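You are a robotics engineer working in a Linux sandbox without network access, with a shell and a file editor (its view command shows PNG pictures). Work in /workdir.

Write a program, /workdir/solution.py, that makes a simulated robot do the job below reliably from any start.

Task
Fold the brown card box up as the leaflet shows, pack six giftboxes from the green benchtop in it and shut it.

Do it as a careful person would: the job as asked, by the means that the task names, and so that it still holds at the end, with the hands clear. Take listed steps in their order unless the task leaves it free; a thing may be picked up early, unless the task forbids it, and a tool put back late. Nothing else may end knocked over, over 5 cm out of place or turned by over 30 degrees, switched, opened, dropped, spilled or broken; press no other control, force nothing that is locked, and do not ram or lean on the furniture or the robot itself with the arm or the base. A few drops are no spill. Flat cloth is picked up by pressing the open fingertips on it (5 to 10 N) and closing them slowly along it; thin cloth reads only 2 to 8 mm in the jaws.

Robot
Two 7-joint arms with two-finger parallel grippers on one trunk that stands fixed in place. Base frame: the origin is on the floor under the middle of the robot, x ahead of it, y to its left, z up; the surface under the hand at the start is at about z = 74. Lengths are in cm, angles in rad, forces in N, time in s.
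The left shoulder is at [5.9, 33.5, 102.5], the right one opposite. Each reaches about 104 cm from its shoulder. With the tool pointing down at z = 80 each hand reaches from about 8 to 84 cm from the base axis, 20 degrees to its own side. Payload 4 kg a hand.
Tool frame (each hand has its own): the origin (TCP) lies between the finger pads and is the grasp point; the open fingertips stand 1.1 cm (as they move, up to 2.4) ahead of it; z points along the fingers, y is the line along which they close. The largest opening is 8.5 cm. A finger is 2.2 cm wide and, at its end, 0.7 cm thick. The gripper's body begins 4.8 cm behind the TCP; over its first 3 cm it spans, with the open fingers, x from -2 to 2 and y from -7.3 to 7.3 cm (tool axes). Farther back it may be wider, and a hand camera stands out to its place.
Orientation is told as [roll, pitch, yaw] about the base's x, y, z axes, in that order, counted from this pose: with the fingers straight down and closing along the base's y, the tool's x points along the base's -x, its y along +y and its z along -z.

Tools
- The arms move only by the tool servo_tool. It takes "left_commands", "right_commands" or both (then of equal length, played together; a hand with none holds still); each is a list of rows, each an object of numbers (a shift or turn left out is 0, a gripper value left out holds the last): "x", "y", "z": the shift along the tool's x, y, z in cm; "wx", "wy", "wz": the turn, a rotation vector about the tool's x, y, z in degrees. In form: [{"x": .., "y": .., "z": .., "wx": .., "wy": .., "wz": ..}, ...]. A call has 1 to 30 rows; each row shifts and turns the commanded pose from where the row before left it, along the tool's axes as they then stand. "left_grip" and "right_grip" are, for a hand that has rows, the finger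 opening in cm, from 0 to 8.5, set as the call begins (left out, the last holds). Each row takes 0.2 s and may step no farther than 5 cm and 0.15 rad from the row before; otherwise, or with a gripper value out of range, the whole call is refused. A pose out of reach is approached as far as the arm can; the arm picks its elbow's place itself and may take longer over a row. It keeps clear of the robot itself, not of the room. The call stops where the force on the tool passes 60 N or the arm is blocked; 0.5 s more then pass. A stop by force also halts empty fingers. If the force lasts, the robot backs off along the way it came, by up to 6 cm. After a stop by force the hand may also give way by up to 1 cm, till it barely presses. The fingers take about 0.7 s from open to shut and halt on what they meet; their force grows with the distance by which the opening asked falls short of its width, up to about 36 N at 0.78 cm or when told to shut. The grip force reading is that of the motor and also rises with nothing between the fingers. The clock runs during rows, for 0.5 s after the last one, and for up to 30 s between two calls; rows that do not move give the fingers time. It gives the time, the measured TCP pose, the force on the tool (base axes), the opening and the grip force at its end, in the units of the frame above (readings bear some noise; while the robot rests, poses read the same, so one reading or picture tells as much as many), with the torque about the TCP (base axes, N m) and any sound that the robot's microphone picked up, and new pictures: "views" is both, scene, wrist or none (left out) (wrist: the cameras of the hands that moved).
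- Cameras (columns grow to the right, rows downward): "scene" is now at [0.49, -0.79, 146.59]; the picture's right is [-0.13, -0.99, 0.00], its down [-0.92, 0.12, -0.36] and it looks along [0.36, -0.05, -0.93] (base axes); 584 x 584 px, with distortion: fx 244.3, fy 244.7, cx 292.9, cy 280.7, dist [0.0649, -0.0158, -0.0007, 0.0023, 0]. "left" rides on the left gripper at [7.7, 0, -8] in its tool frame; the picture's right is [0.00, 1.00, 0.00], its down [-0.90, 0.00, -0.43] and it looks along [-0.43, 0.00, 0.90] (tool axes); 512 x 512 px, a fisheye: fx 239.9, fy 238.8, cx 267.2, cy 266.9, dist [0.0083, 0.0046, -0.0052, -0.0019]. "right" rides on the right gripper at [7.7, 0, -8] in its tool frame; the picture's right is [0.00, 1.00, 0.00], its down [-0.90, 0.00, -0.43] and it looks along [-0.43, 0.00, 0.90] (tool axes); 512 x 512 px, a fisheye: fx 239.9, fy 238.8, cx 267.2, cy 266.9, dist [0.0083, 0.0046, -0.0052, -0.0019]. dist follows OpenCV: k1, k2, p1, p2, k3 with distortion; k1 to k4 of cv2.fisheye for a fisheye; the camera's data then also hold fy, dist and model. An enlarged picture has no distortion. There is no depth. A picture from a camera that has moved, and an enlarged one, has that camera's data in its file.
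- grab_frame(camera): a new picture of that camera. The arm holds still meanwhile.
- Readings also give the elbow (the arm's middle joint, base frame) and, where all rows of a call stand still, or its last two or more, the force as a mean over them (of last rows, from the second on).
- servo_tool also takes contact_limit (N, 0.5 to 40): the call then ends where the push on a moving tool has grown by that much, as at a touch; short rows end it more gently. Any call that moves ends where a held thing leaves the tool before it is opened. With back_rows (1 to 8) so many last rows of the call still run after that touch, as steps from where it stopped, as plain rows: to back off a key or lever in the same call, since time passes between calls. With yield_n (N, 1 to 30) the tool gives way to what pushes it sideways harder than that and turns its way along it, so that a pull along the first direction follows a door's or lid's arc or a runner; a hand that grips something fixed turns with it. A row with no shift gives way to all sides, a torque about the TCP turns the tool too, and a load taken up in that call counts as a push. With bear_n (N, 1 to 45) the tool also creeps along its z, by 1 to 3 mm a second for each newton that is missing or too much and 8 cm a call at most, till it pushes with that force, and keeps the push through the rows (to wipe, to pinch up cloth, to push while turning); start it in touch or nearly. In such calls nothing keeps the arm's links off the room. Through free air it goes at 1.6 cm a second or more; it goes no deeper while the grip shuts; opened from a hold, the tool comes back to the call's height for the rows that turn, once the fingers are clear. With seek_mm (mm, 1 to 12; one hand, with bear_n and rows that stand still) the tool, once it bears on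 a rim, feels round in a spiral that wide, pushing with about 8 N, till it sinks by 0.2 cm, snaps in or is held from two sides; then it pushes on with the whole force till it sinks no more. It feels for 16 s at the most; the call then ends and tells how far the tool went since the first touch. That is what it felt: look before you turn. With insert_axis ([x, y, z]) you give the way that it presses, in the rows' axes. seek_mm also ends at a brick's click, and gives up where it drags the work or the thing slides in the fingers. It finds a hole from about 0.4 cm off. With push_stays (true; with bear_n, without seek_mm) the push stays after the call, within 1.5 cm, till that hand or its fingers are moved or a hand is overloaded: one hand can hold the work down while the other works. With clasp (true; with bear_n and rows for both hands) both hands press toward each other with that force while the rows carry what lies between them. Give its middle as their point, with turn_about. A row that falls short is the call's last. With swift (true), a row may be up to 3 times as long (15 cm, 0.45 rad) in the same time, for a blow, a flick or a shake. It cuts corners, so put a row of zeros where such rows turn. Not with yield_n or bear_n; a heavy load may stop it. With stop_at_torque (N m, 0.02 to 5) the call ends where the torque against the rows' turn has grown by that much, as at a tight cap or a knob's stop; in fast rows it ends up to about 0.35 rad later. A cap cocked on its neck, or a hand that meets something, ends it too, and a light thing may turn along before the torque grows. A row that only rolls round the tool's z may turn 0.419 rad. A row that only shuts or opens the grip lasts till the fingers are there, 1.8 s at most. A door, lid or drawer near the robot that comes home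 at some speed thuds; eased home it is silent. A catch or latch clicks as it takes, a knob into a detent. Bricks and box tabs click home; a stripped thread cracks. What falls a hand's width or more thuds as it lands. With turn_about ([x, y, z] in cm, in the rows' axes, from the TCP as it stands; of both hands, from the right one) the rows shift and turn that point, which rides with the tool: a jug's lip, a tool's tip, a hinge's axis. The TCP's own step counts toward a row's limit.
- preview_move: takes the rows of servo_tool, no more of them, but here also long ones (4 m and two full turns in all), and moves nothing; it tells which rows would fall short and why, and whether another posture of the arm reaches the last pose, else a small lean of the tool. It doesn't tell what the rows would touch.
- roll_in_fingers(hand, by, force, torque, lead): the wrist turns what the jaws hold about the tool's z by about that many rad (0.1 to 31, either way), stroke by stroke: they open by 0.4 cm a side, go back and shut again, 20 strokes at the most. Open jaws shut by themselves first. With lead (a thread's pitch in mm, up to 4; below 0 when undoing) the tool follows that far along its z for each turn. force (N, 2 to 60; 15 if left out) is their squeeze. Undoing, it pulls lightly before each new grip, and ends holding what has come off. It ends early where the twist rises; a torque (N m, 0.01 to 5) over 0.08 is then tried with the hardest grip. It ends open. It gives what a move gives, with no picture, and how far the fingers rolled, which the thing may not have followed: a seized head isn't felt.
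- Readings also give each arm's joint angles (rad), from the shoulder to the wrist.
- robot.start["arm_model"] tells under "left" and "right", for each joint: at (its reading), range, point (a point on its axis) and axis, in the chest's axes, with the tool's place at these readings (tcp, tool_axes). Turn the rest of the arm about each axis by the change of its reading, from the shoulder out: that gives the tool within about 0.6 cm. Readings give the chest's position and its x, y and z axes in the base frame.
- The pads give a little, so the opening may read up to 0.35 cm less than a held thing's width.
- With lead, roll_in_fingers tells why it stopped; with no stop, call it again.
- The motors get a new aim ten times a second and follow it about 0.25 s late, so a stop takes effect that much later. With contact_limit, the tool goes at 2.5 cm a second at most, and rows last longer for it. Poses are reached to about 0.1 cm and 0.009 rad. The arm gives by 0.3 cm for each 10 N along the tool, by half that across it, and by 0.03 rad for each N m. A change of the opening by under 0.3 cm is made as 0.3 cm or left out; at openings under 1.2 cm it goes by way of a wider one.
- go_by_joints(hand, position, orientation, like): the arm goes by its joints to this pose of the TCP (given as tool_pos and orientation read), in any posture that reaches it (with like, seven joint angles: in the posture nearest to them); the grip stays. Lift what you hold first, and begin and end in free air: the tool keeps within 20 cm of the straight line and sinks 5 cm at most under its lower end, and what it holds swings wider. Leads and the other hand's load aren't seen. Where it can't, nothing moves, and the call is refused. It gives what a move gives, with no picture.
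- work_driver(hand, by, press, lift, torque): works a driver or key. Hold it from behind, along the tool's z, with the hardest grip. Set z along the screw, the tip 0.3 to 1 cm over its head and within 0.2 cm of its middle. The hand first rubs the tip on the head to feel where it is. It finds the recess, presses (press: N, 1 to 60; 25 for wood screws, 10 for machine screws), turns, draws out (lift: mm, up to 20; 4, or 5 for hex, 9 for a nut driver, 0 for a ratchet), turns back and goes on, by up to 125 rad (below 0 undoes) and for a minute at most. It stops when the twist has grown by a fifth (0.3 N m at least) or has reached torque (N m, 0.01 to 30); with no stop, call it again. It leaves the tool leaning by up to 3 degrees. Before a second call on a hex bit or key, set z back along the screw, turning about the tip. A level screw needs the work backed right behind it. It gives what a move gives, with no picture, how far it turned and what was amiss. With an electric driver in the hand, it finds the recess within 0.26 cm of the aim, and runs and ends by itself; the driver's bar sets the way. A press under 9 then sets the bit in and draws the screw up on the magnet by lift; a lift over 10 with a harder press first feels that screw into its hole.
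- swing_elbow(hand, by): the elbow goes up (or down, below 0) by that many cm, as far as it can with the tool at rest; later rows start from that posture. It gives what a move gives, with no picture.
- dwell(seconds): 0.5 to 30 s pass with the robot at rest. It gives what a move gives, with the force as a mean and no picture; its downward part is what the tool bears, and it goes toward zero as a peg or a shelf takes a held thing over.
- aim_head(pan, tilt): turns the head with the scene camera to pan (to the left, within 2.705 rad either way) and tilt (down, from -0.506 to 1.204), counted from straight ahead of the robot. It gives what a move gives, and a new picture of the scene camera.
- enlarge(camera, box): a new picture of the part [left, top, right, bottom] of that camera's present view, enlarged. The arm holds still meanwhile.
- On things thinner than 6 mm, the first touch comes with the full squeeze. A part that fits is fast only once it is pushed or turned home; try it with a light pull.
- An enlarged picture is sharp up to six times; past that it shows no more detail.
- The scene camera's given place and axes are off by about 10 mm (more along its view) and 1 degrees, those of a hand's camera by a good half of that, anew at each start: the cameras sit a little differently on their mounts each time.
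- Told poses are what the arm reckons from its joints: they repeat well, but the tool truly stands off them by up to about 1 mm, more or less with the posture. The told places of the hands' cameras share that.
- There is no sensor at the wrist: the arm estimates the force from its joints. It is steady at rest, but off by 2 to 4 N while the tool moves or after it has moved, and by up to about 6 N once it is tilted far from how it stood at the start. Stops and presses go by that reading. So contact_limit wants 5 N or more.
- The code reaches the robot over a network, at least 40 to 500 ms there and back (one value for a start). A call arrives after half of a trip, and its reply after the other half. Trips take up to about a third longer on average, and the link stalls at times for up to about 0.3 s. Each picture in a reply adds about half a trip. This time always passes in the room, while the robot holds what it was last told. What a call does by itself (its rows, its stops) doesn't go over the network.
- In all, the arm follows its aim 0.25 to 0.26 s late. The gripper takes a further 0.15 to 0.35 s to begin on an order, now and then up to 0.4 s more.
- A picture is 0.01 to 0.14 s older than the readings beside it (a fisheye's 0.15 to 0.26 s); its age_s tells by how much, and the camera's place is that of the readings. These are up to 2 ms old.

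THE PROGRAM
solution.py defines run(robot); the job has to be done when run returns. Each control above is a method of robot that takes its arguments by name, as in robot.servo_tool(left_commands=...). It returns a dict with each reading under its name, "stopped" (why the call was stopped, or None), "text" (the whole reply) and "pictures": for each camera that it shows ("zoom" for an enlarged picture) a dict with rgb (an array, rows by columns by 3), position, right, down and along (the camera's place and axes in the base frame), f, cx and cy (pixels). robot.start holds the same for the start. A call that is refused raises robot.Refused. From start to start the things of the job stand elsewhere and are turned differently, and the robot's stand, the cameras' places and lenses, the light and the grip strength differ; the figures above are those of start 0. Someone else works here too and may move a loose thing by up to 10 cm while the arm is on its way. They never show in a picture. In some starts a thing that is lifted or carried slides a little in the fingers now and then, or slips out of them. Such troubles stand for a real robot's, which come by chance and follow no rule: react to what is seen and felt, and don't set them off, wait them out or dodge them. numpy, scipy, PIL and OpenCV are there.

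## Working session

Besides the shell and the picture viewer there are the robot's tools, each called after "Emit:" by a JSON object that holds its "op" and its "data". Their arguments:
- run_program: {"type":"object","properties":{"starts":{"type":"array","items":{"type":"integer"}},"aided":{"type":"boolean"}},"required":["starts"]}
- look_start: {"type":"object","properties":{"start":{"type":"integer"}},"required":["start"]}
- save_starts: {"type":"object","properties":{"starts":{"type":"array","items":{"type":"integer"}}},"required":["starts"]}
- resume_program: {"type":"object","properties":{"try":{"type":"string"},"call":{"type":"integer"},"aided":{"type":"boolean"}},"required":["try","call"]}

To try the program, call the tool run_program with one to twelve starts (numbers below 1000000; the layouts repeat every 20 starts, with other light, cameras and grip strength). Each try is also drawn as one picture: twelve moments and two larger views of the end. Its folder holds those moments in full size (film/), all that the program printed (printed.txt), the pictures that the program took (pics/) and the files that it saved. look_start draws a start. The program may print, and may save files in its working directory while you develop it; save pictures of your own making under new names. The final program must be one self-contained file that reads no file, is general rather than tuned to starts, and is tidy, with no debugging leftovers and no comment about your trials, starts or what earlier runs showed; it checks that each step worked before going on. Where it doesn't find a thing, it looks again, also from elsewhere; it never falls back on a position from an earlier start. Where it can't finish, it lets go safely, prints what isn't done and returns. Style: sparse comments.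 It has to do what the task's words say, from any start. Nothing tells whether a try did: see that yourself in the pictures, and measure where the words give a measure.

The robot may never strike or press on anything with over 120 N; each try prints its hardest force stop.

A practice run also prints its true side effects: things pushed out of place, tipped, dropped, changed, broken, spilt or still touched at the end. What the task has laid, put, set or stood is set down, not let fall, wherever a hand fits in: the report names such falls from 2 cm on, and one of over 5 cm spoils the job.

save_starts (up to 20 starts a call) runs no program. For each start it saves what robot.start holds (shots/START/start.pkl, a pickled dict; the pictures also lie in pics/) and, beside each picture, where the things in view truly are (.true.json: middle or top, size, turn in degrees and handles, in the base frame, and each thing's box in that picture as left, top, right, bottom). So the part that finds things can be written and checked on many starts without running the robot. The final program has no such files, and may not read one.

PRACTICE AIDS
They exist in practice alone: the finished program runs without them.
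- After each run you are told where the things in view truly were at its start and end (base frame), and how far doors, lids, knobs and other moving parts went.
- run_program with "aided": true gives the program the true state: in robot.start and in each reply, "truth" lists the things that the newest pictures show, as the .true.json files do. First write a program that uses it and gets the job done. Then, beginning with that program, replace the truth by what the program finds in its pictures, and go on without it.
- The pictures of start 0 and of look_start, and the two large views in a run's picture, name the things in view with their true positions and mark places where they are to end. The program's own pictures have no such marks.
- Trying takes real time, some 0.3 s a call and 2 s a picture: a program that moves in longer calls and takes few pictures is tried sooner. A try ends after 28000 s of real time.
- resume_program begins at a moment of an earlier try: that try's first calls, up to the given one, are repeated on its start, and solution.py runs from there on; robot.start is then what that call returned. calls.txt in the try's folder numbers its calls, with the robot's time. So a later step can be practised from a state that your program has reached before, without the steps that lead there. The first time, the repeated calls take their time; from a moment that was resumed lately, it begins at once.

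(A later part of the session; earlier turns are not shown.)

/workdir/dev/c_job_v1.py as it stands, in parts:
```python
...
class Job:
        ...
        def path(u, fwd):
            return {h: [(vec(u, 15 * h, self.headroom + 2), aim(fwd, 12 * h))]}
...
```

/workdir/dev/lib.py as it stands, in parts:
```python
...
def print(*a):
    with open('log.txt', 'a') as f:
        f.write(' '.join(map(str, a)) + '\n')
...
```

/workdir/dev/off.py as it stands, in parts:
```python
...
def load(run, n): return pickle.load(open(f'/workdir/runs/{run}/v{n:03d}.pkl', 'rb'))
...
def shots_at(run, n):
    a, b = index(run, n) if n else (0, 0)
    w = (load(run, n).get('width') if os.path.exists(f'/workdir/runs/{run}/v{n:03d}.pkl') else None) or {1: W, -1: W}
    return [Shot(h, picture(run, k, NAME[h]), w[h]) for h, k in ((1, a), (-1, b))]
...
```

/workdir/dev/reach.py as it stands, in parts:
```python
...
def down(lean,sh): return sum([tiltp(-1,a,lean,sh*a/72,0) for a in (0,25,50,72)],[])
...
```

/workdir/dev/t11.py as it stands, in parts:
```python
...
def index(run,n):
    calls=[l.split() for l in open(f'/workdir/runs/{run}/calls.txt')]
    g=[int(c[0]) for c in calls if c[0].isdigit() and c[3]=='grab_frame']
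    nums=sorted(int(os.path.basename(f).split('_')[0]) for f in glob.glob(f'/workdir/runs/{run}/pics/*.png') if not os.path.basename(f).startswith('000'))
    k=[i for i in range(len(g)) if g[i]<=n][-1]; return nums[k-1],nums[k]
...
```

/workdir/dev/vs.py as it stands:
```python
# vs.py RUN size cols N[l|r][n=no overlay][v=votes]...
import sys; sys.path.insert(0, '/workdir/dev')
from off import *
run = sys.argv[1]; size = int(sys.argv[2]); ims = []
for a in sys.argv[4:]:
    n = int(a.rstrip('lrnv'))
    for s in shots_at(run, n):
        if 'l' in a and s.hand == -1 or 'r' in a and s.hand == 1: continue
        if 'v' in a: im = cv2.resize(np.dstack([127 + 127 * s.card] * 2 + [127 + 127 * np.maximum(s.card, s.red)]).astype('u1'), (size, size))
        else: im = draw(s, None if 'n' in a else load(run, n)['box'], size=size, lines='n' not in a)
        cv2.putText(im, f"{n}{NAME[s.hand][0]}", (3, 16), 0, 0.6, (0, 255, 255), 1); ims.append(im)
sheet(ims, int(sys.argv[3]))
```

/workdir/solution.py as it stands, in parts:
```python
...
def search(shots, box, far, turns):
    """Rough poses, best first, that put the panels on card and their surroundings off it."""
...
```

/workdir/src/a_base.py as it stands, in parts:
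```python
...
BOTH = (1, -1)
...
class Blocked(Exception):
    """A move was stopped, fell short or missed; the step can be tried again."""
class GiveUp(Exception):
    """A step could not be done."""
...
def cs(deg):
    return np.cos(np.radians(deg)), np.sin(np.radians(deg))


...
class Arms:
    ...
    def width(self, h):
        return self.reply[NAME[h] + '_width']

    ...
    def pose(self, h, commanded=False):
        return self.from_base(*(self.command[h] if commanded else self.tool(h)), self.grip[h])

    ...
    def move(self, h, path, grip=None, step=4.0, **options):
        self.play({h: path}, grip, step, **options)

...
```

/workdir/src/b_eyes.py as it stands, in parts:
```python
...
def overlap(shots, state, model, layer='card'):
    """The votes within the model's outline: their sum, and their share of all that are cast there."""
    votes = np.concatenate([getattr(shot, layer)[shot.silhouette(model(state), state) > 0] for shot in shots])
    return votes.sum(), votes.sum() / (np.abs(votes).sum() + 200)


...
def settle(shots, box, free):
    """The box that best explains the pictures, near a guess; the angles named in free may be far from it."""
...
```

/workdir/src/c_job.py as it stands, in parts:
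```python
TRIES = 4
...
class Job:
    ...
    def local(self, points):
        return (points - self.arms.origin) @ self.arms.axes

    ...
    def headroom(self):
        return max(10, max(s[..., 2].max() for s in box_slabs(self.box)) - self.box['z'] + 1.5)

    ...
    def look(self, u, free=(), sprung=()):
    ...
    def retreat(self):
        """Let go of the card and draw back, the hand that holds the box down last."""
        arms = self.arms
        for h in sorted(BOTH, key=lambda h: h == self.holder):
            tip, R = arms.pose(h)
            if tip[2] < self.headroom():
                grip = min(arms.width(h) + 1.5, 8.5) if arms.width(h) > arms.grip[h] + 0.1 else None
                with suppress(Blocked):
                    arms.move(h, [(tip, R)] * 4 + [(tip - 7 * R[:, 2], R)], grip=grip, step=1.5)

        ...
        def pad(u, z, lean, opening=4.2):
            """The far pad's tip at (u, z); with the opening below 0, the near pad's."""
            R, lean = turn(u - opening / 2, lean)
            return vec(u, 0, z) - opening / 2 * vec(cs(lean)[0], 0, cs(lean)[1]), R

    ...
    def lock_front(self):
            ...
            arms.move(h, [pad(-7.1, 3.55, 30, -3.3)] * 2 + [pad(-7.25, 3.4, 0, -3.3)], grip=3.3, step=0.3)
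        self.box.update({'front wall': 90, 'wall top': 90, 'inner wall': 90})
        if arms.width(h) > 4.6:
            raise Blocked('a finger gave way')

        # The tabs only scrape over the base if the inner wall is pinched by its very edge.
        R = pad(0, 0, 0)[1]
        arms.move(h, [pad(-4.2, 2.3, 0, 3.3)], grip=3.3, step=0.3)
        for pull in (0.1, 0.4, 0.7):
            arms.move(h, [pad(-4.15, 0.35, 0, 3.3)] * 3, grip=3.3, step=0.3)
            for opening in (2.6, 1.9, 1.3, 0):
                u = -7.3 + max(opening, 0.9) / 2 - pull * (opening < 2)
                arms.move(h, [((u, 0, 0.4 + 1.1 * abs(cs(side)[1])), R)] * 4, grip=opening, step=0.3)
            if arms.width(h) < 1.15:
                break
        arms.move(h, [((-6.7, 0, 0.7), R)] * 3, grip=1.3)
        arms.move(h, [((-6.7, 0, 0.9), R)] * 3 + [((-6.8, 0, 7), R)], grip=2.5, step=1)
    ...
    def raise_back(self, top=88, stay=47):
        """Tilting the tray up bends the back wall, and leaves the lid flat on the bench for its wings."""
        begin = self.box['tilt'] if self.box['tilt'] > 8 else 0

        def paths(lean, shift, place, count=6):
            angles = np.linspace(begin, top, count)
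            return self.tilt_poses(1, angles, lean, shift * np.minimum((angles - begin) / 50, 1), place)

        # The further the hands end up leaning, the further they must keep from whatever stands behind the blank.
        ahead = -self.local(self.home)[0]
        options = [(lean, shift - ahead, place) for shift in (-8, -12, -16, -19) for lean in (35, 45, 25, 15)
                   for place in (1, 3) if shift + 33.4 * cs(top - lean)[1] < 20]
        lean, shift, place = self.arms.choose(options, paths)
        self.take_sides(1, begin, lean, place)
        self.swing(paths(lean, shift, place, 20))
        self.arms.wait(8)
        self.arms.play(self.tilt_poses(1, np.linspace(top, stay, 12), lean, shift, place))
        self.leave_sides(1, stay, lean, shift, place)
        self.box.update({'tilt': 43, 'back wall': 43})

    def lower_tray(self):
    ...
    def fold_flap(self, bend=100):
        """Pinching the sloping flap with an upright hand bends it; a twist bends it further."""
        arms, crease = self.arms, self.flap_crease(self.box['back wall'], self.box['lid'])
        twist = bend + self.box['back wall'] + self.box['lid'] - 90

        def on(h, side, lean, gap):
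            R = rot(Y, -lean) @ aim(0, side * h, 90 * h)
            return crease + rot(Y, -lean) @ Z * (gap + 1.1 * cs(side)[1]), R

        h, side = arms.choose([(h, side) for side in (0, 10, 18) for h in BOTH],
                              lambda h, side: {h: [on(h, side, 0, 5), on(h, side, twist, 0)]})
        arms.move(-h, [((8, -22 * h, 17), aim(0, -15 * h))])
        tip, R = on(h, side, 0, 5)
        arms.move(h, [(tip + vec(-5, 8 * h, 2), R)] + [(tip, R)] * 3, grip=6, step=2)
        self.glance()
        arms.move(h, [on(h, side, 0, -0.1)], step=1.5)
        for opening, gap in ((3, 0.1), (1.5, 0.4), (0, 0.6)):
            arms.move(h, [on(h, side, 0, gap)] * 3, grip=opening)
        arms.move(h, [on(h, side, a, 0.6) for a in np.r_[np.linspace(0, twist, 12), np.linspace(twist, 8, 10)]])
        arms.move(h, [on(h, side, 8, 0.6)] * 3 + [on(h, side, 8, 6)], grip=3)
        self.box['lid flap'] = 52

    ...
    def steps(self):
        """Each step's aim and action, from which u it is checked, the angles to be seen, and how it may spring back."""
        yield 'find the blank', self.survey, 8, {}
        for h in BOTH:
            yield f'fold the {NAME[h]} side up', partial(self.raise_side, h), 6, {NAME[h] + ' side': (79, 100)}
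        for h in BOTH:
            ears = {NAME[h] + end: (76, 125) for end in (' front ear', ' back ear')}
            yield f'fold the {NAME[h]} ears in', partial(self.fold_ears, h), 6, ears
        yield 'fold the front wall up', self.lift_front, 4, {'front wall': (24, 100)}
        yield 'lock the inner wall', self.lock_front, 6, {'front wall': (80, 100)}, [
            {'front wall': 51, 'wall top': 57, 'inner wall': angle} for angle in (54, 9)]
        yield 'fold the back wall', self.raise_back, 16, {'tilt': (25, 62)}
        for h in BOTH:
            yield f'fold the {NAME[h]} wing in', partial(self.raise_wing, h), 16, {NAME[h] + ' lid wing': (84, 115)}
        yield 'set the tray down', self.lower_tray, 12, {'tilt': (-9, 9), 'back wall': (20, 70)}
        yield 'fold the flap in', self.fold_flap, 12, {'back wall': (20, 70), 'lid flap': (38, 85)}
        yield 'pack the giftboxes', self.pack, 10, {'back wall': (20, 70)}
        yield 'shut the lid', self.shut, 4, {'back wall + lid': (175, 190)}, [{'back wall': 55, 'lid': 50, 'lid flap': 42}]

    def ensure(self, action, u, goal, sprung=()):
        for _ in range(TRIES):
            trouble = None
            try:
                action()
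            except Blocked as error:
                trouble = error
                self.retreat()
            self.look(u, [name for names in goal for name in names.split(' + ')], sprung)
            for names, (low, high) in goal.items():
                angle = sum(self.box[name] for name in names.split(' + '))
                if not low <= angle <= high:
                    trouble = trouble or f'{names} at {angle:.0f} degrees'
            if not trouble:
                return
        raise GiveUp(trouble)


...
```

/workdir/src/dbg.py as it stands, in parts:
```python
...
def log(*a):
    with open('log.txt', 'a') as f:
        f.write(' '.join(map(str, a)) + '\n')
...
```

View /workdir/pics/sheet.png

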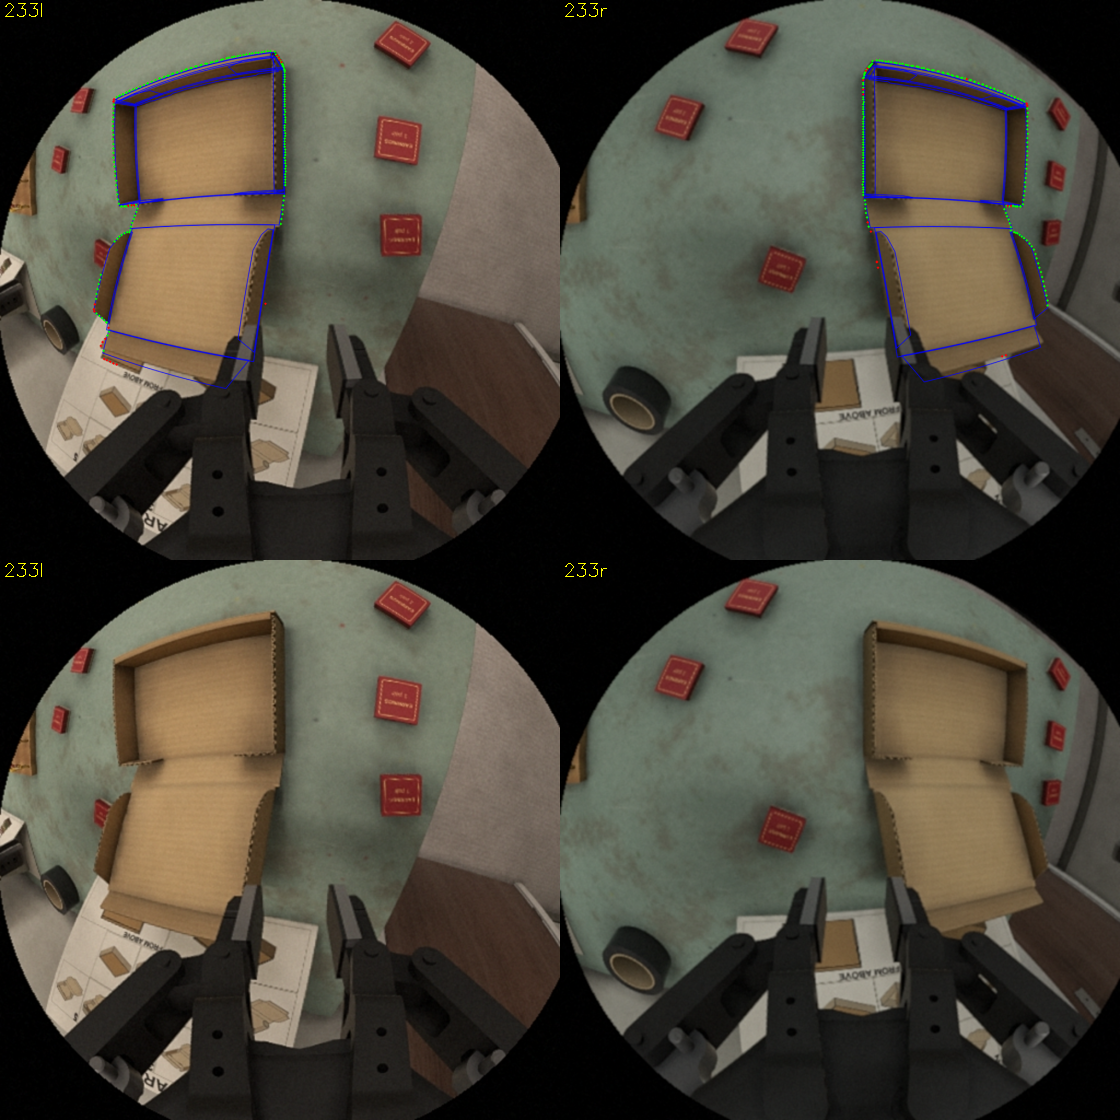

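```bash
cd /workdir; sed -n 938,950p runs/059_start3/solution.py; awk -F'[][]' '$2>=126 && $2<=200' runs/059_start3/moves.txt | cut -c1-150; sed -n '/step 5/,/step 8/p' runs/059_start3/log.txt | cut -c1-170
```

```text
            arms.move(h, [pad(-4.15, 0.35, 0, 3.3)] * 3, grip=3.3, step=0.3)
            for opening in (2.6, 1.9, 1.3, 0):
                u = -7.3 + max(opening, 0.9) / 2 - pull * (opening < 2)
                arms.move(h, [((u, 0, 0.4 + 1.1 * abs(cs(side)[1])), R)] * 4, grip=opening, step=0.3)
            if arms.width(h) < 1.15:
                break
        arms.move(h, [((-6.7, 0, 0.7), R)] * 3, grip=1.3)
        arms.move(h, [((-6.7, 0, 0.9), R)] * 3 + [((-6.8, 0, 7), R)], grip=2.5, step=1)
        for v in (0, 5 * h):
            if arms.heard.count('click') < 2:
                arms.move(h, [((-6.5, v, 6.5), R)] * 3 + [((-6.5, v, 4.8), R)], grip=0)
                arms.move(h, [((-6.5, v, 2.8), R)] * 3, step=0.15)
                arms.move(h, [((-6.5, v, 7), R)], step=0.5)
[127] lock_front:912 l (-12.04 0.16 12.05) d(0.0 -0.2 -0.0) F(-1 -2 -0) w0.00 s-7 q(24 28 21) 
[128] lock_front:917 l (-16.58 0.08 2.62) d(0.1 -0.1 -0.0) F(-0 -0 1) w0.00 s-14 q(28 11 6) 
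[129] lock_front:918 l (-9.95 0.05 6.14) d(0.1 -0.0 -0.0) F(-3 -1 -1) w0.00 s-8 q(28 19 16) 
[131] lock_front:919 l (-4.27 -0.04 4.54) d(-0.3 0.0 -0.4) F(2 -3 7) w0.00 s-7 q(28 19 21) 
[133] lock_front:921 l (-10.51 0.02 9.56) d(0.0 -0.0 -0.1) F(-0 -2 -0) w0.00 s-6 q(28 25 17) 
[134] lock_front:922 l (-11.78 0.06 5.62) d(-0.0 -0.1 -0.1) F(-1 -1 2) w4.20 s-16 q(36 12 3) 
[135] lock_front:923 l (-5.65 0.03 3.43) d(-0.0 -0.0 -0.2) F(-3 -0 4) w4.24 s-15 q(36 11 7) 
[136] lock_front:924 l (-5.58 0.01 2.63) d(-0.1 -0.0 -0.3) F(-4 -1 5) w4.28 s-8 q(34 17 13) 
[137] lock_front:936 l (-5.70 -0.00 2.59) d(-0.1 0.0 -0.3) F(-2 -1 5) w3.40 s15 q(17 51 42) 
[139] play:174 l (-5.71 -0.03 0.56) d(-0.1 0.0 -0.2) F(-3 -1 4) w3.44 s14 q(18 48 42) | r (4.22 -3.13 0.55) d(-0.6 -0.3 -1.7) F(3 -3 32) w0.00 s52 q(3
[139] lock_front:938 l (-5.71 -0.03 0.56) d(-0.1 0.0 -0.2) F(-3 -1 4) w3.44 s14 q(18 48 42) 
[140] lock_front:941 l (-6.02 -0.02 0.36) d(0.0 0.0 0.0) F(-3 -1 -0) w2.83 s14 q(18 48 42) 
[141] lock_front:941 l (-6.23 -0.04 0.38) d(-0.2 0.0 0.0) F(2 -1 -2) w2.44 s14 q(18 47 41) 
[142] lock_front:941 l (-6.51 -0.01 0.39) d(-0.2 0.0 0.0) F(3 -1 -2) w1.96 s14 q(18 47 41) 
[143] lock_front:941 l (-6.74 -0.02 0.44) d(-0.2 0.0 -0.0) F(4 -2 -2) w1.48 s14 q(18 47 41) 
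[144] lock_front:938 l (-5.82 0.01 0.36) d(0.0 -0.0 -0.0) F(-3 -1 -0) w3.48 s14 q(18 48 42) 
[145] lock_front:941 l (-5.95 0.02 0.45) d(-0.1 -0.0 -0.1) F(-1 -2 -0) w3.64 s14 q(18 48 42) 
[146] lock_front:941 l (-6.14 0.04 0.36) d(-0.6 -0.0 0.0) F(7 -3 -0) w3.29 s14 q(18 47 41) 
[147] lock_front:941 l (-6.25 0.05 0.34) d(-0.8 -0.0 0.1) F(10 -4 -1) w3.29 s14 q(18 47 41) 
[148] lock_front:941 l (-6.32 0.05 0.34) d(-0.9 -0.1 0.1) F(12 -4 -0) w3.24 s14 q(18 47 41) 
[149] lock_front:938 l (-6.05 -0.03 0.44) d(0.3 0.0 -0.1) F(-6 0 3) w4.20 s15 q(18 49 42) 
[150] lock_front:941 l (-6.23 -0.04 0.35) d(0.2 0.0 0.0) F(-4 -1 0) w4.15 s15 q(18 49 42) 
[151] lock_front:941 l (-6.99 -0.05 0.35) d(-0.1 0.0 0.0) F(-1 -2 -3) w3.96 s14 q(18 47 41) 
[152] lock_front:941 l (-7.08 -0.04 0.33) d(-0.3 0.0 0.1) F(3 -2 -4) w4.04 s14 q(18 47 41) 
[153] lock_front:941 l (-7.16 -0.04 0.41) d(-0.4 0.0 -0.0) F(5 -3 -5) w4.08 s14 q(18 47 40) 
[154] lock_front:944 l (-6.71 -0.02 0.67) d(0.0 0.0 0.0) F(-3 -1 -4) w4.00 s14 q(18 48 41) 
[155] lock_front:945 l (-6.65 -0.08 6.83) d(0.0 0.0 0.0) F(-1 -0 0) w2.40 s14 q(17 54 42) 
[156] retreat:705 l (-6.74 0.00 13.81) d(0.0 -0.1 0.0) F(0 -1 -2) w2.48 s15 q(15 64 43) 
[157] retreat:705 r (5.99 -5.49 6.87) d(-0.1 -0.1 0.1) F(2 -1 -1) w0.00 s53 q(30 65 140) 
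[158] park:664 l (5.97 15.06 11.89) d(0.0 -0.1 0.1) F(-2 -1 -1) w2.48 s40 q(29 66 149) | r (6.09 -14.88 11.95) d(-0.1 -0.1 0.1) F(2 -1 -1) w0.00 s42 q
[162] hold:692 r (3.94 -2.94 9.98) d(0.1 -0.1 0.0) F(2 -2 -0) w0.00 s52 q(28 66 136) 
[163] hold:694 r (3.96 -3.00 1.35) d(0.0 0.0 0.1) F(2 -0 0) w0.00 s52 q(32 57 137) 
[164] hold:694 r (3.95 -2.95 0.60) d(0.0 -0.1 -0.4) F(1 -3 9) w0.00 s52 q(33 56 137) 
[165] hold:694 r (3.97 -2.94 0.56) d(-0.1 -0.4 -1.4) F(-1 -3 25) w0.00 s52 q(33 55 137) 
[166] hold:694 r (3.96 -2.94 0.56) d(-0.2 -0.6 -1.8) F(-1 -1 31) w0.00 s52 q(33 55 138) 
[169] lock_front:912 l (-12.09 -0.00 11.92) d(0.1 0.0 0.1) F(0 -0 2) w0.00 s-11 q(18 27 25) 
[170] lock_front:927 l (-9.24 -0.02 4.06) d(0.1 0.0 -0.0) F(-0 -1 2) w4.24 s-20 q(21 9 16) 
[171] lock_front:928 l (-5.34 -0.01 4.67) d(0.1 0.0 -0.1) F(-4 -1 1) w4.32 s-17 q(22 12 20) 
[172] lock_front:929 l (-5.63 0.02 3.48) d(0.0 -0.0 -0.1) F(-2 -1 1) w3.36 s7 q(8 51 48) 
[173] lock_front:936 l (-5.79 -0.00 2.41) d(-0.1 0.0 -0.1) F(0 -2 2) w3.31 s7 q(8 50 48) 
[174] lock_front:938 l (-5.73 0.02 0.37) d(-0.1 -0.0 -0.0) F(1 0 1) w3.36 s6 q(7 47 49) 
[175] lock_front:941 l (-5.88 0.01 0.34) d(-0.1 -0.0 0.1) F(2 -1 0) w2.83 s6 q(7 47 49) 
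[176] lock_front:941 l (-6.23 -0.00 0.36) d(-0.2 0.0 0.0) F(4 -1 -0) w1.92 s6 q(7 46 48) 
[178] play:174 l (-6.73 -0.04 0.42) d(-0.0 0.0 -0.0) F(1 -0 -1) w1.32 s6 q(7 46 48) | r (4.01 -3.05 0.55) d(-0.3 -0.5 -1.8) F(-3 -2 32) w0.00 s52 q(33
[178] lock_front:941 l (-6.73 -0.04 0.42) d(-0.0 0.0 -0.0) F(1 -0 -1) w1.32 s6 q(7 46 48) 
[179] lock_front:941 l (-6.65 -0.04 0.44) d(-0.3 0.0 -0.0) F(6 -2 0) w0.92 s6 q(7 45 48) 
[180] lock_front:944 l (-6.78 0.03 0.76) d(0.1 -0.0 -0.1) F(0 -2 0) w1.36 s6 q(7 46 48) 
[181] lock_front:945 l (-6.87 0.03 7.02) d(0.1 -0.0 -0.0) F(-1 -1 -0) w2.56 s7 q(7 54 49) 
[182] lock_front:948 l (-6.57 0.01 4.79) d(0.1 -0.0 0.0) F(-0 -2 1) w0.00 s7 q(7 52 49) 
[183] lock_front:949 l (-6.35 0.02 4.25) d(-0.1 -0.0 -1.4) F(-5 4 24) w0.00 s7 q(7 50 48) click, click
[184] lock_front:950 l (-6.57 0.02 7.09) d(0.1 -0.0 -0.1) F(-0 -2 1) w0.00 s7 q(7 54 49) 
[185] park:664 l (6.03 15.04 12.08) d(-0.0 -0.0 -0.1) F(-1 -2 -0) w0.00 s31 q(19 63 154) | r (6.05 -14.90 11.87) d(-0.0 -0.1 0.1) F(2 -1 -2) w0.00 s41
[189] take_sides:838 l (-4.73 10.09 7.55) d(0.1 0.1 0.0) F(-1 -1 1) w3.60 s-32 q(-3 -19 131) | r (-4.66 -10.15 7.55) d(-0.0 0.0 0.0) F(1 1 -1) w3.60 s
[192] take_sides:840 l (0.78 10.16 1.99) d(0.0 -0.0 0.1) F(0 -1 2) w3.60 s-33 q(1 -24 129) | r (0.76 -10.14 2.08) d(0.0 -0.0 0.0) F(0 3 0) w3.60 s20 q
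[193] take_sides:841 l (0.95 10.22 1.82) d(0.1 -0.1 0.1) F(0 -0 2) w0.32 s-33 q(1 -25 129) | r (1.00 -10.17 1.87) d(-0.0 0.0 0.0) F(1 1 0) w0.32 s20 q
[194] swing:848 l (-8.92 10.33 6.18) d(0.0 -0.2 -0.1) F(-2 1 -0) w0.32 s11 q(-6 107 158) | r (-8.81 -10.01 6.22) d(-0.1 -0.1 -0.1) F(2 -5 3) w0.29 s52
[196] raise_back:972 l (-13.47 10.26 5.58) d(0.1 -0.1 0.1) F(-1 1 -0) w0.29 s3 q(3 42 147) | r (-13.39 -10.09 5.51) d(0.0 -0.1 0.1) F(3 -2 3) w0.32 s3
[197] leave_sides:856 l (-13.41 10.13 5.88) d(0.1 0.0 0.1) F(-1 -1 0) w3.00 s4 q(3 42 147) | r (-13.41 -10.15 5.76) d(0.1 -0.0 0.2) F(2 -1 2) w3.00 s3
[198] leave_sides:857 l (-13.18 10.14 13.54) d(0.1 0.0 0.1) F(-1 -2 -1) w3.00 s3 q(2 55 148) | r (-13.13 -10.15 13.55) d(0.1 0.0 0.1) F(1 0 0) w3.00 s
[199] park:664 l (15.86 15.02 16.36) d(0.1 -0.0 0.1) F(-2 -2 0) w3.00 s8 q(-6 58 168) | r (15.94 -15.00 16.38) d(0.1 -0.0 0.1) F(2 -1 -0) w3.00 s40 q(
-- step 5 at call 104
   lift_front (20.0 12.0) room 5.6 rank 0 
 [108] glance sh0.99 err(0.1 -0.0)+0.5   
 [118] look sh0.98 err(0.1 -0.2)-0.2 front wall=33 | S:88/87 EF:88/89 EB:88/89 
-- step 6 at call 118
 [126] glance sh0.99 err(0.2 -0.1)-0.2   
!  [155] lock_front:945 stopped in row 10 (right hand): the force on the tool passed its limit at 60 N (the readings are from after the stop); the commanded pose is now t
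!RETREAT ['lock_front:945'] stopped in row 10 (right hand): the force on the tool passed
 [160] look sh0.99 err(-0.2 -0.1)+0.5 front wall=51 | S:88/87 EF:89/86 EB:87/75 
 [168] glance sh0.98 err(-0.1 -0.1)+0.3   
   [183] lock_front:949 heard: click, click
 [187] look sh0.99 err(0.1 -0.2)+0.4 front wall=88 | S:89/89 EF:90/90 EB:87/75 
-- step 7 at call 187
   raise_back (45.0 -17.6 1.0) room 3.9 rank 0 
 [191] glance sh0.98 err(0.2 -0.1)+0.1   
 [201] look sh0.86 MOVED(2.5 -0.4)+1 err(-0.1 -0.2)+1.0 tilt=2(0) | S:91/89 EB:87/86 B:?/1/0 
!  raise_back (35.0 -2.6 3.0) room -2.0 rank 4 
 [209] glance sh0.96 err(0.0 -0.1)+0.9   
!  [210] take_sides:840 right hand out of reach, approached as far as the arm can: row 1 (row 1: joint 4 at its end (1 is at the shoulder); short by 1.0 cm and 0.0 rad)
!RETREAT ['raise_back:969', 'take_sides:840'] a hand fell short
 [215] look sh0.86 err(-0.0 -0.2)+0.8 tilt=1(0) | S:91/89 EB:87/86 B:?/1/0 
!  raise_back (35.0 -2.6 3.0) room -2.1 rank 4 
 [223] glance sh0.97 err(0.0 -0.1)+0.9   
!  [224] take_sides:840 right hand out of reach, approached as far as the arm can: row 2 (row 2: joint 4 at its end (1 is at the shoulder); short by 1.0 cm and 0.0 rad)
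!RETREAT ['raise_back:969', 'take_sides:840'] a hand fell short
 [229] look sh0.86 err(0.0 -0.2)+0.8 tilt=0(0) | S:91/89 EB:87/86 B:?/1/0 
!  raise_back (35.0 -2.7 3.0) room -2.1 rank 4 
 [237] glance sh0.96 err(0.0 -0.0)+0.9   
 [247] look sh0.99 err(-0.1 -0.2)+0.5 tilt=42(42) | T:42 S:90/91 EF:90/90 EB:87/89 
-- step 8 at call 247
```

```bash
cd /workdir; python3 - <<'E'
import glob,re
for d in sorted(glob.glob('runs/05[249]_*')):
    src=open(d+'/solution.py').read().split('\n')
    ln=[i+1 for i,l in enumerate(src) if 'grip=opening, step=0.3' in l][0]
    out=[]
    for l in open(d+'/moves.txt'):
        m=re.match(r'\[(\d+)\] lock_front:(\d+) (\w) \((\S+) \S+ (\S+)\) d\(.*?\) F\((\S+) \S+ (\S+)\) w(\S+)',l)
        if m and int(m[2])==ln: out.append(f'{m[8]}/{m[6]}')
        if m and int(m[2])==ln: hz=m[3]+m[5]
    cl=[re.search(r'F\(\S+ \S+ (\S+)\)',l)[1]+l.split(')')[-1].strip().replace('click','c') for l in open(d+'/moves.txt') if 'lock_front' in l and 'click' in l]
    print(d[5:],hz if out else '',' '.join(out),cl)
E
```

```text
052_start10 l0.59 2.84/1 2.15/3 1.55/4 0.92/4 ['17w0.00 c, c']
052_start18 l0.46 3.08/-2 2.24/-0 1.56/2 0.91/1 ['23w0.00 c, c']
052_start19   []
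052_start6 r0.43 2.83/0 2.36/2 1.81/3 0.91/1 ['23w0.00 c, c']
052_start9 l0.43 3.65/2 1.95/-2 1.68/3 0.91/-1 ['24w0.00 c, c']
054_start1 l0.58 2.68/-0 2.27/5 1.72/4 0.92/5 ['18c, c']
054_start13 l0.64 2.56/-2 2.29/2 1.73/2 0.92/2 ['20c, c']
054_start14   []
054_start16 r0.55 3.36/2 2.44/4 1.96/4 0.92/1 ['17c, c']
054_start17 r0.59 2.79/1 2.24/4 1.73/4 0.92/5 ['29c, c']
054_start19   []
054_start2 r0.49 2.65/-1 2.32/2 1.84/5 0.92/3 ['22c, c']
054_start5 l0.51 2.76/-0 2.31/3 1.68/2 0.91/-1 ['24c, c']
054_start6 r0.43 2.89/-1 2.28/1 1.81/2 0.91/-1 ['25c, c']
054_start7   []
059_start0 l0.44 2.72/-1 2.24/4 1.72/6 0.92/3 ['28c, c']
059_start11 l0.39 2.76/-4 2.32/1 1.68/2 0.92/0 ['23c, c']
059_start12 r0.43 3.00/-0 2.43/2 1.95/2 0.93/-2 ['21c, c']
059_start13 l0.54 2.52/-2 2.20/3 0.92/-1 0.92/2 ['1c, c']
059_start14 r0.47 2.60/4 2.28/8 1.63/7 0.92/7 ['22c, c']
059_start15 r0.43 2.52/-2 2.21/4 1.61/2 0.91/3 ['21c, c']
059_start19 l0.60 2.57/-2 2.23/3 1.67/3 0.93/-0 ['17c, c']
059_start3 l0.44 2.83/-3 2.44/2 1.96/3 1.48/4 3.64/-1 3.29/7 3.29/10 3.24/12 4.15/-4 3.96/-1 4.04/3 4.08/5 2.83/2 1.92/4 1.32/1 0.92/6 ['24c, c']
059_start4 l0.43 3.08/-1 2.44/2 1.96/4 0.92/-3 ['24c, c']
059_start7 l0.39 2.76/1 2.24/4 1.76/4 0.92/1 ['34c, c']
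059_start8 l0.44 3.07/0 2.33/2 1.80/3 0.91/1 ['23c, c']
```

```bash
cd /workdir; python3 - <<'E'
import glob,re
for d in sorted(glob.glob('runs/05[249]_*')):
    t=open(d+'/log.txt').read()
    if '-- step 8' not in t: continue
    s=t[t.index('-- step 7'):t.index('-- step 8')]
    s2=t[t.index('-- step 10'):t.index('-- step 11')] if '-- step 11' in t else ''
    print(d[5:],re.findall(r'raise_back (\(.*?\) room \S+)',s)[:1],re.findall(r'MOVED\S+ \S+',s),re.findall(r'tilt=\S+',s),re.findall(r'back wall=\S+',s2))
E
cat runs/059_start3/calls.txt | sed -n 188,200p | cut -c1-200
```

```text
052_start10 ['(15.0 -18.4 1.0) room 4.1'] [] ['tilt=43(43)'] ['back wall=41']
052_start18 ['(35.0 -18.3 1.0) room 4.9'] [] ['tilt=42(42)'] ['back wall=40']
052_start6 ['(25.0 -14.8 3.0) room 3.3'] [] ['tilt=43(43)'] ['back wall=40']
052_start9 ['(45.0 -17.7 1.0) room 4.7'] [] ['tilt=42(43)'] ['back wall=40']
054_start1 ['(25.0 -18.2 3.0) room 5.7'] [] ['tilt=43(43)'] ['back wall=41']
054_start13 ['(25.0 -14.9 1.0) room 4.5'] [] ['tilt=43(44)'] ['back wall=41']
054_start16 ['(15.0 -18.5 1.0) room 4.0'] [] ['tilt=43(43)'] ['back wall=40']
054_start17 ['(25.0 -15.3 1.0) room 5.1'] [] ['tilt=42(43)'] ['back wall=40']
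054_start2 ['(25.0 -18.0 1.0) room 4.4'] [] ['tilt=43(43)'] ['back wall=40']
054_start5 ['(25.0 -18.2 3.0) room 3.9'] [] ['tilt=43(43)'] ['back wall=41']
054_start6 ['(25.0 -15.0 3.0) room 3.5'] [] ['tilt=43(43)'] ['back wall=40']
059_start0 ['(35.0 -11.5 3.0) room 4.3'] [] ['tilt=43(43)'] ['back wall=41']
059_start11 ['(35.0 -18.3 1.0) room 4.9'] [] ['tilt=42(43)'] ['back wall=41']
059_start12 ['(45.0 -14.9 1.0) room 4.4'] [] ['tilt=40(40)'] ['back wall=38']
059_start13 ['(25.0 -15.3 1.0) room 4.9'] [] ['tilt=44(44)'] ['back wall=40']
059_start14 ['(45.0 -14.9 3.0) room 4.2'] [] ['tilt=43(43)'] ['back wall=40']
059_start15 ['(45.0 -14.7 3.0) room 4.4'] [] ['tilt=43(43)'] ['back wall=40']
059_start19 ['(15.0 -18.1 3.0) room 2.0'] [] ['tilt=43(44)'] ['back wall=41']
059_start3 ['(45.0 -17.6 1.0) room 3.9'] ['MOVED(2.5 -0.4)+1'] ['tilt=2(0)', 'tilt=1(0)', 'tilt=0(0)', 'tilt=42(42)'] ['back wall=40']
059_start4 ['(45.0 -14.9 1.0) room 4.9'] [] ['tilt=41(41)'] ['back wall=40']
059_start7 ['(35.0 -15.2 3.0) room 1.4'] [] ['tilt=43(43)'] ['back wall=41']
059_start8 ['(45.0 -10.6 3.0) room 4.1'] [] ['tilt=43(43)'] ['back wall=40']
188 406.3 s preview_move
189 410.6 s servo_tool
190 410.8 s grab_frame
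191 411.0 s grab_frame
192 414.9 s servo_tool
193 416.3 s servo_tool
194 421.1 s servo_tool
195 429.7 s dwell
196 432.7 s servo_tool
197 433.9 s servo_tool
198 435.3 s servo_tool
199 437.4 s servo_tool
200 437.4 s grab_frame
```

```bash
cd /workdir; python3 dev/vs.py 059_start3 500 3 187ln 201l 201rn; python3 - <<'E'
import sys; sys.path.insert(0,'/workdir/dev')
from off import *
for n in (187,201,215,229,247):
    v=load('059_start3',n); sh=shots_at('059_start3',n)
    b=settle(sh,v['box'],['back wall','tilt'] if n>190 else [])
    print(n,{k:round(b[k]) for k in('tilt','back wall')},overlap(sh,b,box_slabs)[1],{k:round(x) for k,x in v['seen'].items()})
E
```

```text
187 {'tilt': 0, 'back wall': 0} 0.9904845777379376 {'x': 50, 'y': -8, 'yaw': -10, 'tilt': 0, 'right back ear': 75, 'right side': 89, 'left back ear': 87, 'left side': 89, 'right lid wing': 0, 'left lid wing': 0, 'right front ear': 90, 'left front ear': 90}
201 {'tilt': 0, 'back wall': 21} 0.9898741584716843 {'x': 36, 'y': -5, 'yaw': -10, 'tilt': 0, 'left lid wing': 0, 'right lid wing': 0, 'right back ear': 86, 'left back ear': 87, 'lid': 1, 'right side': 89, 'left side': 91, 'lid flap': 0}
215 {'tilt': 0, 'back wall': 21} 0.992083930729539 {'x': 36, 'y': -5, 'yaw': -10, 'tilt': 0, 'right lid wing': 0, 'left lid wing': 0, 'right back ear': 86, 'left back ear': 87, 'lid flap': 0, 'lid': 1, 'left side': 91, 'right side': 89}
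229 {'tilt': -1, 'back wall': 20} 0.9924705288180737 {'x': 36, 'y': -5, 'yaw': -10, 'tilt': 0, 'right lid wing': 0, 'left lid wing': 0, 'left back ear': 87, 'right back ear': 86, 'lid flap': 0, 'lid': 1, 'left side': 91, 'right side': 89}
247 {'tilt': 42, 'back wall': 43} 0.985911268857863 {'x': 33, 'y': -5, 'yaw': -10, 'tilt': 42, 'left side': 90, 'right side': 91, 'right lid wing': 0, 'left lid wing': 0, 'right back ear': 89, 'left back ear': 87, 'left front ear': 90, 'right front ear': 90}
```

View /workdir/pics/sheet.png

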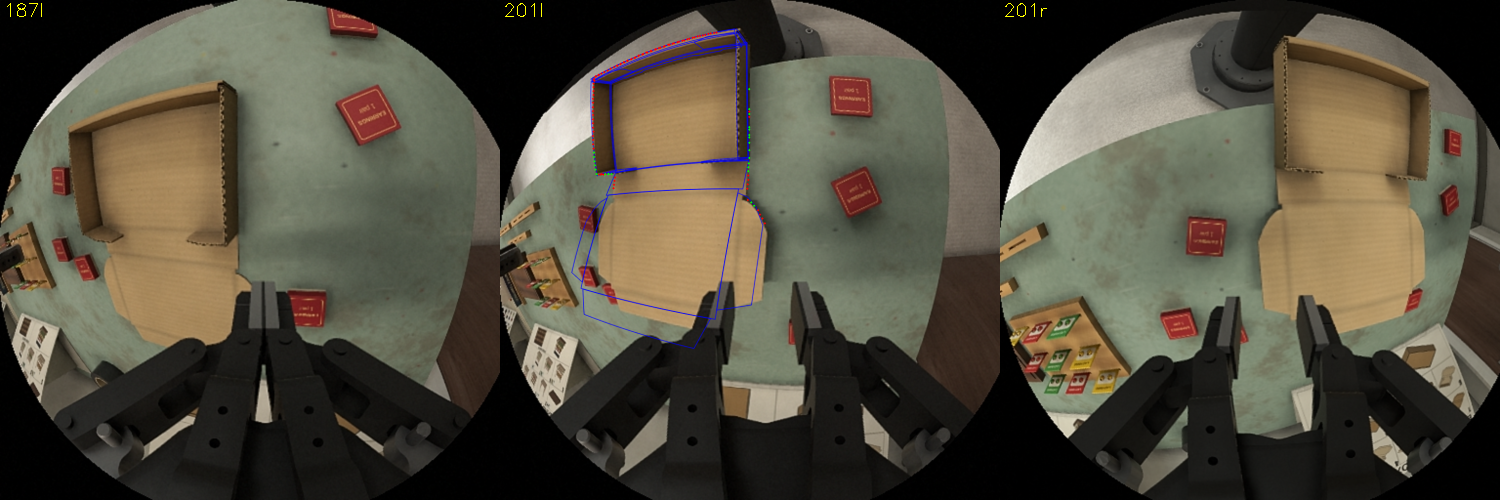

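```bash
cd /workdir
cat > solution.py <<'E'
def run(robot):
    def show(tag, r): print(tag, r['left_width'], r['left_gripper_force'], r['left_force'], r['stopped'], r.get('heard'))
    show('start', robot.start)
    show('dwell', robot.dwell(seconds=2))
    for k in range(4):
        show('pull', robot.servo_tool(left_commands=[{'y': 0.25}, {}, {}]))
E
```

```text
(no output)
```

Emit:
{"op": "resume_program", "data": {"try": "059_start3", "call": 143, "aided": true}}

```text
start 3: the program ran to its end; ended at 328 s after 5 calls; force stops 0; side effects: order box is still touched; order box front is still touched; order box inner is still touched; order box right back ear is still touched; picture: runs/060_start3/film.png
truly, at the start (base frame, cm): brown card box middle [51.9, -7.4, 74.1], turned -101.0 degrees; giftbox middle [49.1, 14.9, 74.8], turned -68.0 degrees; brown card box inside top [52.1, -7.4, 74.3], turned -101.0 degrees; giftbox middle [68.2, 7.6, 74.8], turned -95.0 degrees; giftbox middle [38.8, 15.4, 74.8], turned -97.0 degrees; giftbox middle [61.5, -26.5, 74.8], turned -87.0 degrees; giftbox middle [46.7, -25.7, 74.8], turned -110.0 degrees; giftbox middle [57.7, -32.7, 74.8], turned -94.0 degrees; brown card box left side middle [54.1, 4.5, 74.1], turned to 0.0 degrees (shut 90.0, open 0.0); brown card box left front ear middle [45.0, 6.2, 74.1], turned to 0.0 degrees (shut 90.0, open 0.0); brown card box left back ear middle [63.0, 2.9, 74.1], turned to 0.0 degrees (shut 90.0, open 0.0); brown card box front wall middle [42.9, -5.7, 74.1], turned to -0.0 degrees (shut 90.0, open 0.0); brown card box wall top middle [40.7, -5.3, 74.1], turned to -0.0 degrees (shut 90.0, open 0.0); brown card box back wall middle [60.9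, -9.0, 74.1], turned to -0.0 degrees (shut 90.0, open 0.0); brown card box left lid wing middle [71.6, 0.3, 74.1], turned to 0.0 degrees (shut 90.0, open 0.0); brown card box inner wall middle [38.5, -4.9, 74.1], turned to 0.0 degrees (shut 90.0, open 0.0)
truly, at the end (base frame, cm): brown card box middle [50.8, -7.2, 74.1], turned -100.0 degrees; giftbox middle [49.1, 14.9, 74.8], turned -68.0 degrees; brown card box inside top [50.9, -7.2, 74.3], turned -100.0 degrees; giftbox middle [68.2, 7.6, 74.8], turned -95.0 degrees; giftbox middle [38.8, 15.4, 74.8], turned -97.0 degrees; giftbox middle [61.5, -26.5, 74.8], turned -87.0 degrees; giftbox middle [46.7, -25.7, 74.8], turned -110.0 degrees; giftbox middle [57.7, -32.7, 74.8], turned -94.0 degrees; brown card box inner wall middle [44.3, -6.1, 76.3], turned to 108.5 degrees (shut 90.0, open 0.0); brown card box front wall middle [43.7, -5.9, 76.1], turned to 89.8 degrees (shut 90.0, open 0.0); brown card box wall top middle [44.0, -6.0, 78.2], turned to 71.6 degrees (shut 90.0, open 0.0); brown card box right back ear middle [56.2, -16.3, 76.1], turned to 85.3 degrees (shut 90.0, open 0.0); brown card box back wall middle [59.7, -8.8, 74.1], turned to 0.0 degrees (shut 90.0, open 0.0); brown card box right front ear middle [42.6, -13.6, 76.1], turned to 89.5 degrees (shut 90.0, open 0.0); brown card box right side middle [48.9, -17.2, 76.1], turned to 89.8 degrees (shut 90.0, open 0.0); brown card box left front ear middle [45.4, 1.6, 76.1], turned to 89.5 degrees (shut 90.0, open 0.0)
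truly, parts that move: brown card box left side turns from 90 (shut) to 0 (open) degrees: 0 at the start, 0 to 149.1 on the way, 88.3 at the end; brown card box left front ear turns from 90 (shut) to 0 (open) degrees: 0 at the start, -39.6 to 152.5 on the way, 89.5 at the end; brown card box left back ear turns from 90 (shut) to 0 (open) degrees: 0 at the start, -39.6 to 150.5 on the way, 87.5 at the end; brown card box front wall turns from 90 (shut) to 0 (open) degrees: -0 at the start, -0 to 90.7 on the way, 89.8 at the end; brown card box wall top turns from 90 (shut) to 0 (open) degrees: -0 at the start, -0 to 98.2 on the way, 71.6 at the end; brown card box back wall turns from 90 (shut) to 0 (open) degrees: -0 at the start, -0.7 to 1.2 on the way, 0 at the end; brown card box left lid wing turns from 90 (shut) to 0 (open) degrees: 0 at the start, 0 to 0 on the way, 0 at the end; brown card box inner wall turns from 90 (shut) to 0 (open) degrees: 0 at the start, 0 to 108.6 on the way, 108.5 at the end
start 1.48 14.2 [3.6, -2.3, -2.3] None None
dwell 0.92 15.1 [-1.8, -0.6, -0.6] None None
pull 0.92 14.2 [2.4, -2.2, -1.5] None None
pull 0.92 15.1 [6.5, -3.6, -2.9] None None
pull 0.92 15.5 [9.4, -4.8, -4.1] None None
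pull 0.92 15.3 [12.2, -6.1, -5.0] None None
```

```bash
cd /workdir; python3 - <<'E'
p='/workdir/src/c_job.py'; s=open(p).read()
old=s[s.index("        for pull in (0.1, 0.4, 0.7):"):s.index("        arms.move(h, [((-6.7, 0, 0.7), R)] * 3, grip=1.3)")]
new='''        arms.move(h, [pad(-4.15, 0.35, 0, 3.3)] * 3, step=0.3)
        low = 0.4 + 1.1 * abs(cs(side)[1])
        for opening, u in ((2.6, -6), (1.9, -6.45), (1.3, -6.75), (0, -6.95)):
            arms.move(h, [((u, 0, low), R)] * 4, grip=opening, step=0.3)
        for u in (-6.95, -7.1, -7.3, -7.5):
            if arms.width(h) > 1.15:
                arms.move(h, [((u, 0, low), R)] * 15, step=0.3)
        if arms.width(h) > 1.15:
            arms.move(h, [((-6.7, 0, 0.9), R)] * 4, grip=5)
            raise Blocked('the inner wall has jammed')
'''
s=s.replace(old,new)
s=s.replace('''        """Let go of the card and draw back, the hand that holds the box down last."""
        arms = self.arms
        for h in sorted(BOTH, key=lambda h: h == self.holder):
            tip, R = arms.pose(h)
            if tip[2] < self.headroom():
''','''        """Let go of the card and draw back, all but the hand that holds the box down."""
        arms = self.arms
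        for h in BOTH:
            tip, R = arms.pose(h)
            if tip[2] < self.headroom() and h != self.holder:
''')
s=s.replace('''        begin = self.box['tilt'] if self.box['tilt'] > 8 else 0

''','''        begin = self.box['tilt'] if self.box['tilt'] > 8 else 0
        if not begin and self.local(self.home)[0] > 10:
            self.lower_tray()  # it has dropped flat again, too near the robot for a fresh hold

''')
s=s.replace('''16, {'tilt': (25, 62)}''','''16, {'tilt': (25, 62), 'back wall': (25, 62)}''')
s=s.replace("self.fold_flap, 12,","self.fold_flap, 20,")
s=s.replace('''            arms.move(h, [on(h, side, 0, gap)] * 3, grip=opening)
''','''            arms.move(h, [on(h, side, 0, gap)] * 3, grip=opening)
''')
old=s[s.index("    def ensure("):s.index("def run(robot)")]
new='''    def amiss(self, u, goal, sprung):
        """Which of the goal's angles is out of its range, if any."""
        self.look(u, [name for names in goal for name in names.split(' + ')], sprung)
        for names, (low, high) in goal.items():
            angle = sum(self.box[name] for name in names.split(' + '))
            if not low <= angle <= high:
                return f'{names} at {angle:.0f} degrees'

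    def ensure(self, action, u, goal, sprung=()):
        for _ in range(TRIES):
            try:
                action()
            except Blocked as error:
                trouble = error
                self.retreat()
                self.amiss(u, goal, sprung)
            else:
                trouble = self.amiss(u, goal, sprung) and self.amiss(u + (6 if u < 10 else -6), goal, sprung)
                if not trouble:
                    return
        raise GiveUp(trouble)


'''
s=s.replace(old,new)
open(p,'w').write(s)
E
grep -n "def look" -A16 src/c_job.py; for r in 059_start3 059_start7 059_start4 059_start12; do awk '/fold_flap/' runs/$r/moves.txt | cut -c1-110 | head -9 | tail -6; done
```

```text
51:    def look(self, u, free=(), sprung=()):
52-        self.holder = None
53-        for h in BOTH:
54-            with suppress(Blocked):
55-                self.arms.untwist(h)
56-        for higher in (0, 10, 20):
57-            with suppress(Blocked):
58-                self.park(BOTH, u, higher)
59-            shots = self.eyes.grab()
60-            if self.eyes.track(free, higher > 0, sprung):
61-                self.set_frame()
62-                return self.eyes.find_gifts(shots)
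63-        raise GiveUp('the box is not to be seen')
64-
65-    def glance(self):
66-        """Make sure, from where the hands are, that the box is still in its place."""
67-        before = dict(self.box)
[305] fold_flap:1012 r (20.22 -0.02 11.35) d(0.0 0.0 0.0) F(2 -0 2) w6.00 s63 q(53 80 41) 
[306] fold_flap:1014 r (20.18 -0.03 11.56) d(0.1 0.0 -0.0) F(2 -1 -0) w3.00 s63 q(53 81 41) 
[307] fold_flap:1014 r (20.17 -0.04 11.94) d(0.1 0.0 -0.1) F(3 -2 -0) w1.80 s63 q(52 82 42) 
[308] fold_flap:1014 r (20.17 -0.06 12.13) d(0.1 0.1 -0.1) F(2 -1 -1) w0.72 s63 q(52 82 42) 
[309] fold_flap:1015 r (20.11 -0.01 12.08) d(0.0 0.0 -0.0) F(2 -2 2) w0.29 s56 q(54 69 36) 
[310] fold_flap:1016 r (19.37 0.08 17.45) d(0.0 -0.1 -0.1) F(2 -1 -0) w3.00 s57 q(52 75 36) 
[226] fold_flap:1014 l (20.24 -0.00 11.45) d(-0.0 0.0 -0.0) F(0 -1 0) w3.00 s31 q(31 73 41) 
[227] fold_flap:1014 l (20.23 0.01 11.74) d(-0.0 -0.0 -0.0) F(1 -2 3) w1.76 s31 q(31 73 41) 
[228] fold_flap:1014 l (20.23 0.03 11.98) d(-0.0 -0.0 -0.1) F(-0 -2 2) w0.33 s31 q(31 74 41) 
[229] fold_flap:1015 l (20.17 -0.04 11.97) d(-0.1 0.0 -0.1) F(1 -1 1) w0.33 s31 q(39 64 32) 
[230] fold_flap:1016 l (19.43 0.02 17.21) d(-0.1 -0.0 0.0) F(1 -2 -2) w3.00 s31 q(36 70 34) 
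[235] fold_flap:1008 r (8.05 -22.06 16.97) d(-0.1 0.1 0.0) F(0 2 -0) w3.00 s37 q(22 64 154) 
[227] fold_flap:1012 r (20.25 0.01 11.66) d(-0.0 -0.0 -0.1) F(-1 -1 1) w6.01 s36 q(20 64 55) 
[228] fold_flap:1014 r (20.26 0.01 11.91) d(-0.0 -0.0 -0.2) F(-1 0 1) w3.00 s36 q(19 65 55) 
[229] fold_flap:1014 r (20.27 0.03 12.26) d(-0.0 -0.0 -0.2) F(-1 0 1) w1.76 s36 q(19 66 55) 
[230] fold_flap:1014 r (20.22 0.02 12.39) d(0.0 -0.0 -0.2) F(-2 1 0) w0.69 s36 q(19 67 55) 
[231] fold_flap:1015 r (20.07 0.09 12.40) d(0.0 -0.1 -0.2) F(0 0 2) w0.28 s34 q(25 53 50) 
[232] fold_flap:1016 r (19.31 -0.00 17.69) d(0.0 0.0 -0.1) F(-1 -0 -1) w3.00 s34 q(23 59 50) 
[222] fold_flap:1012 r (20.68 0.01 10.85) d(0.0 -0.0 -0.1) F(-1 1 2) w6.00 s16 q(7 66 46) 
[223] fold_flap:1014 r (20.73 -0.05 11.12) d(-0.0 0.0 -0.1) F(-0 -1 2) w3.00 s16 q(7 67 46) 
[224] fold_flap:1014 r (20.77 -0.03 11.45) d(-0.1 0.0 -0.2) F(0 1 3) w1.89 s16 q(7 67 46) 
[225] fold_flap:1014 r (20.71 0.01 11.61) d(-0.0 -0.0 -0.1) F(-3 2 2) w0.39 s16 q(7 68 46) 
[226] fold_flap:1015 r (20.66 -0.00 11.63) d(-0.1 0.0 -0.1) F(-0 0 1) w0.27 s14 q(13 56 41) 
[227] fold_flap:1016 r (19.92 0.02 16.95) d(-0.1 -0.0 -0.1) F(-1 0 1) w3.00 s14 q(12 62 41) 
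```

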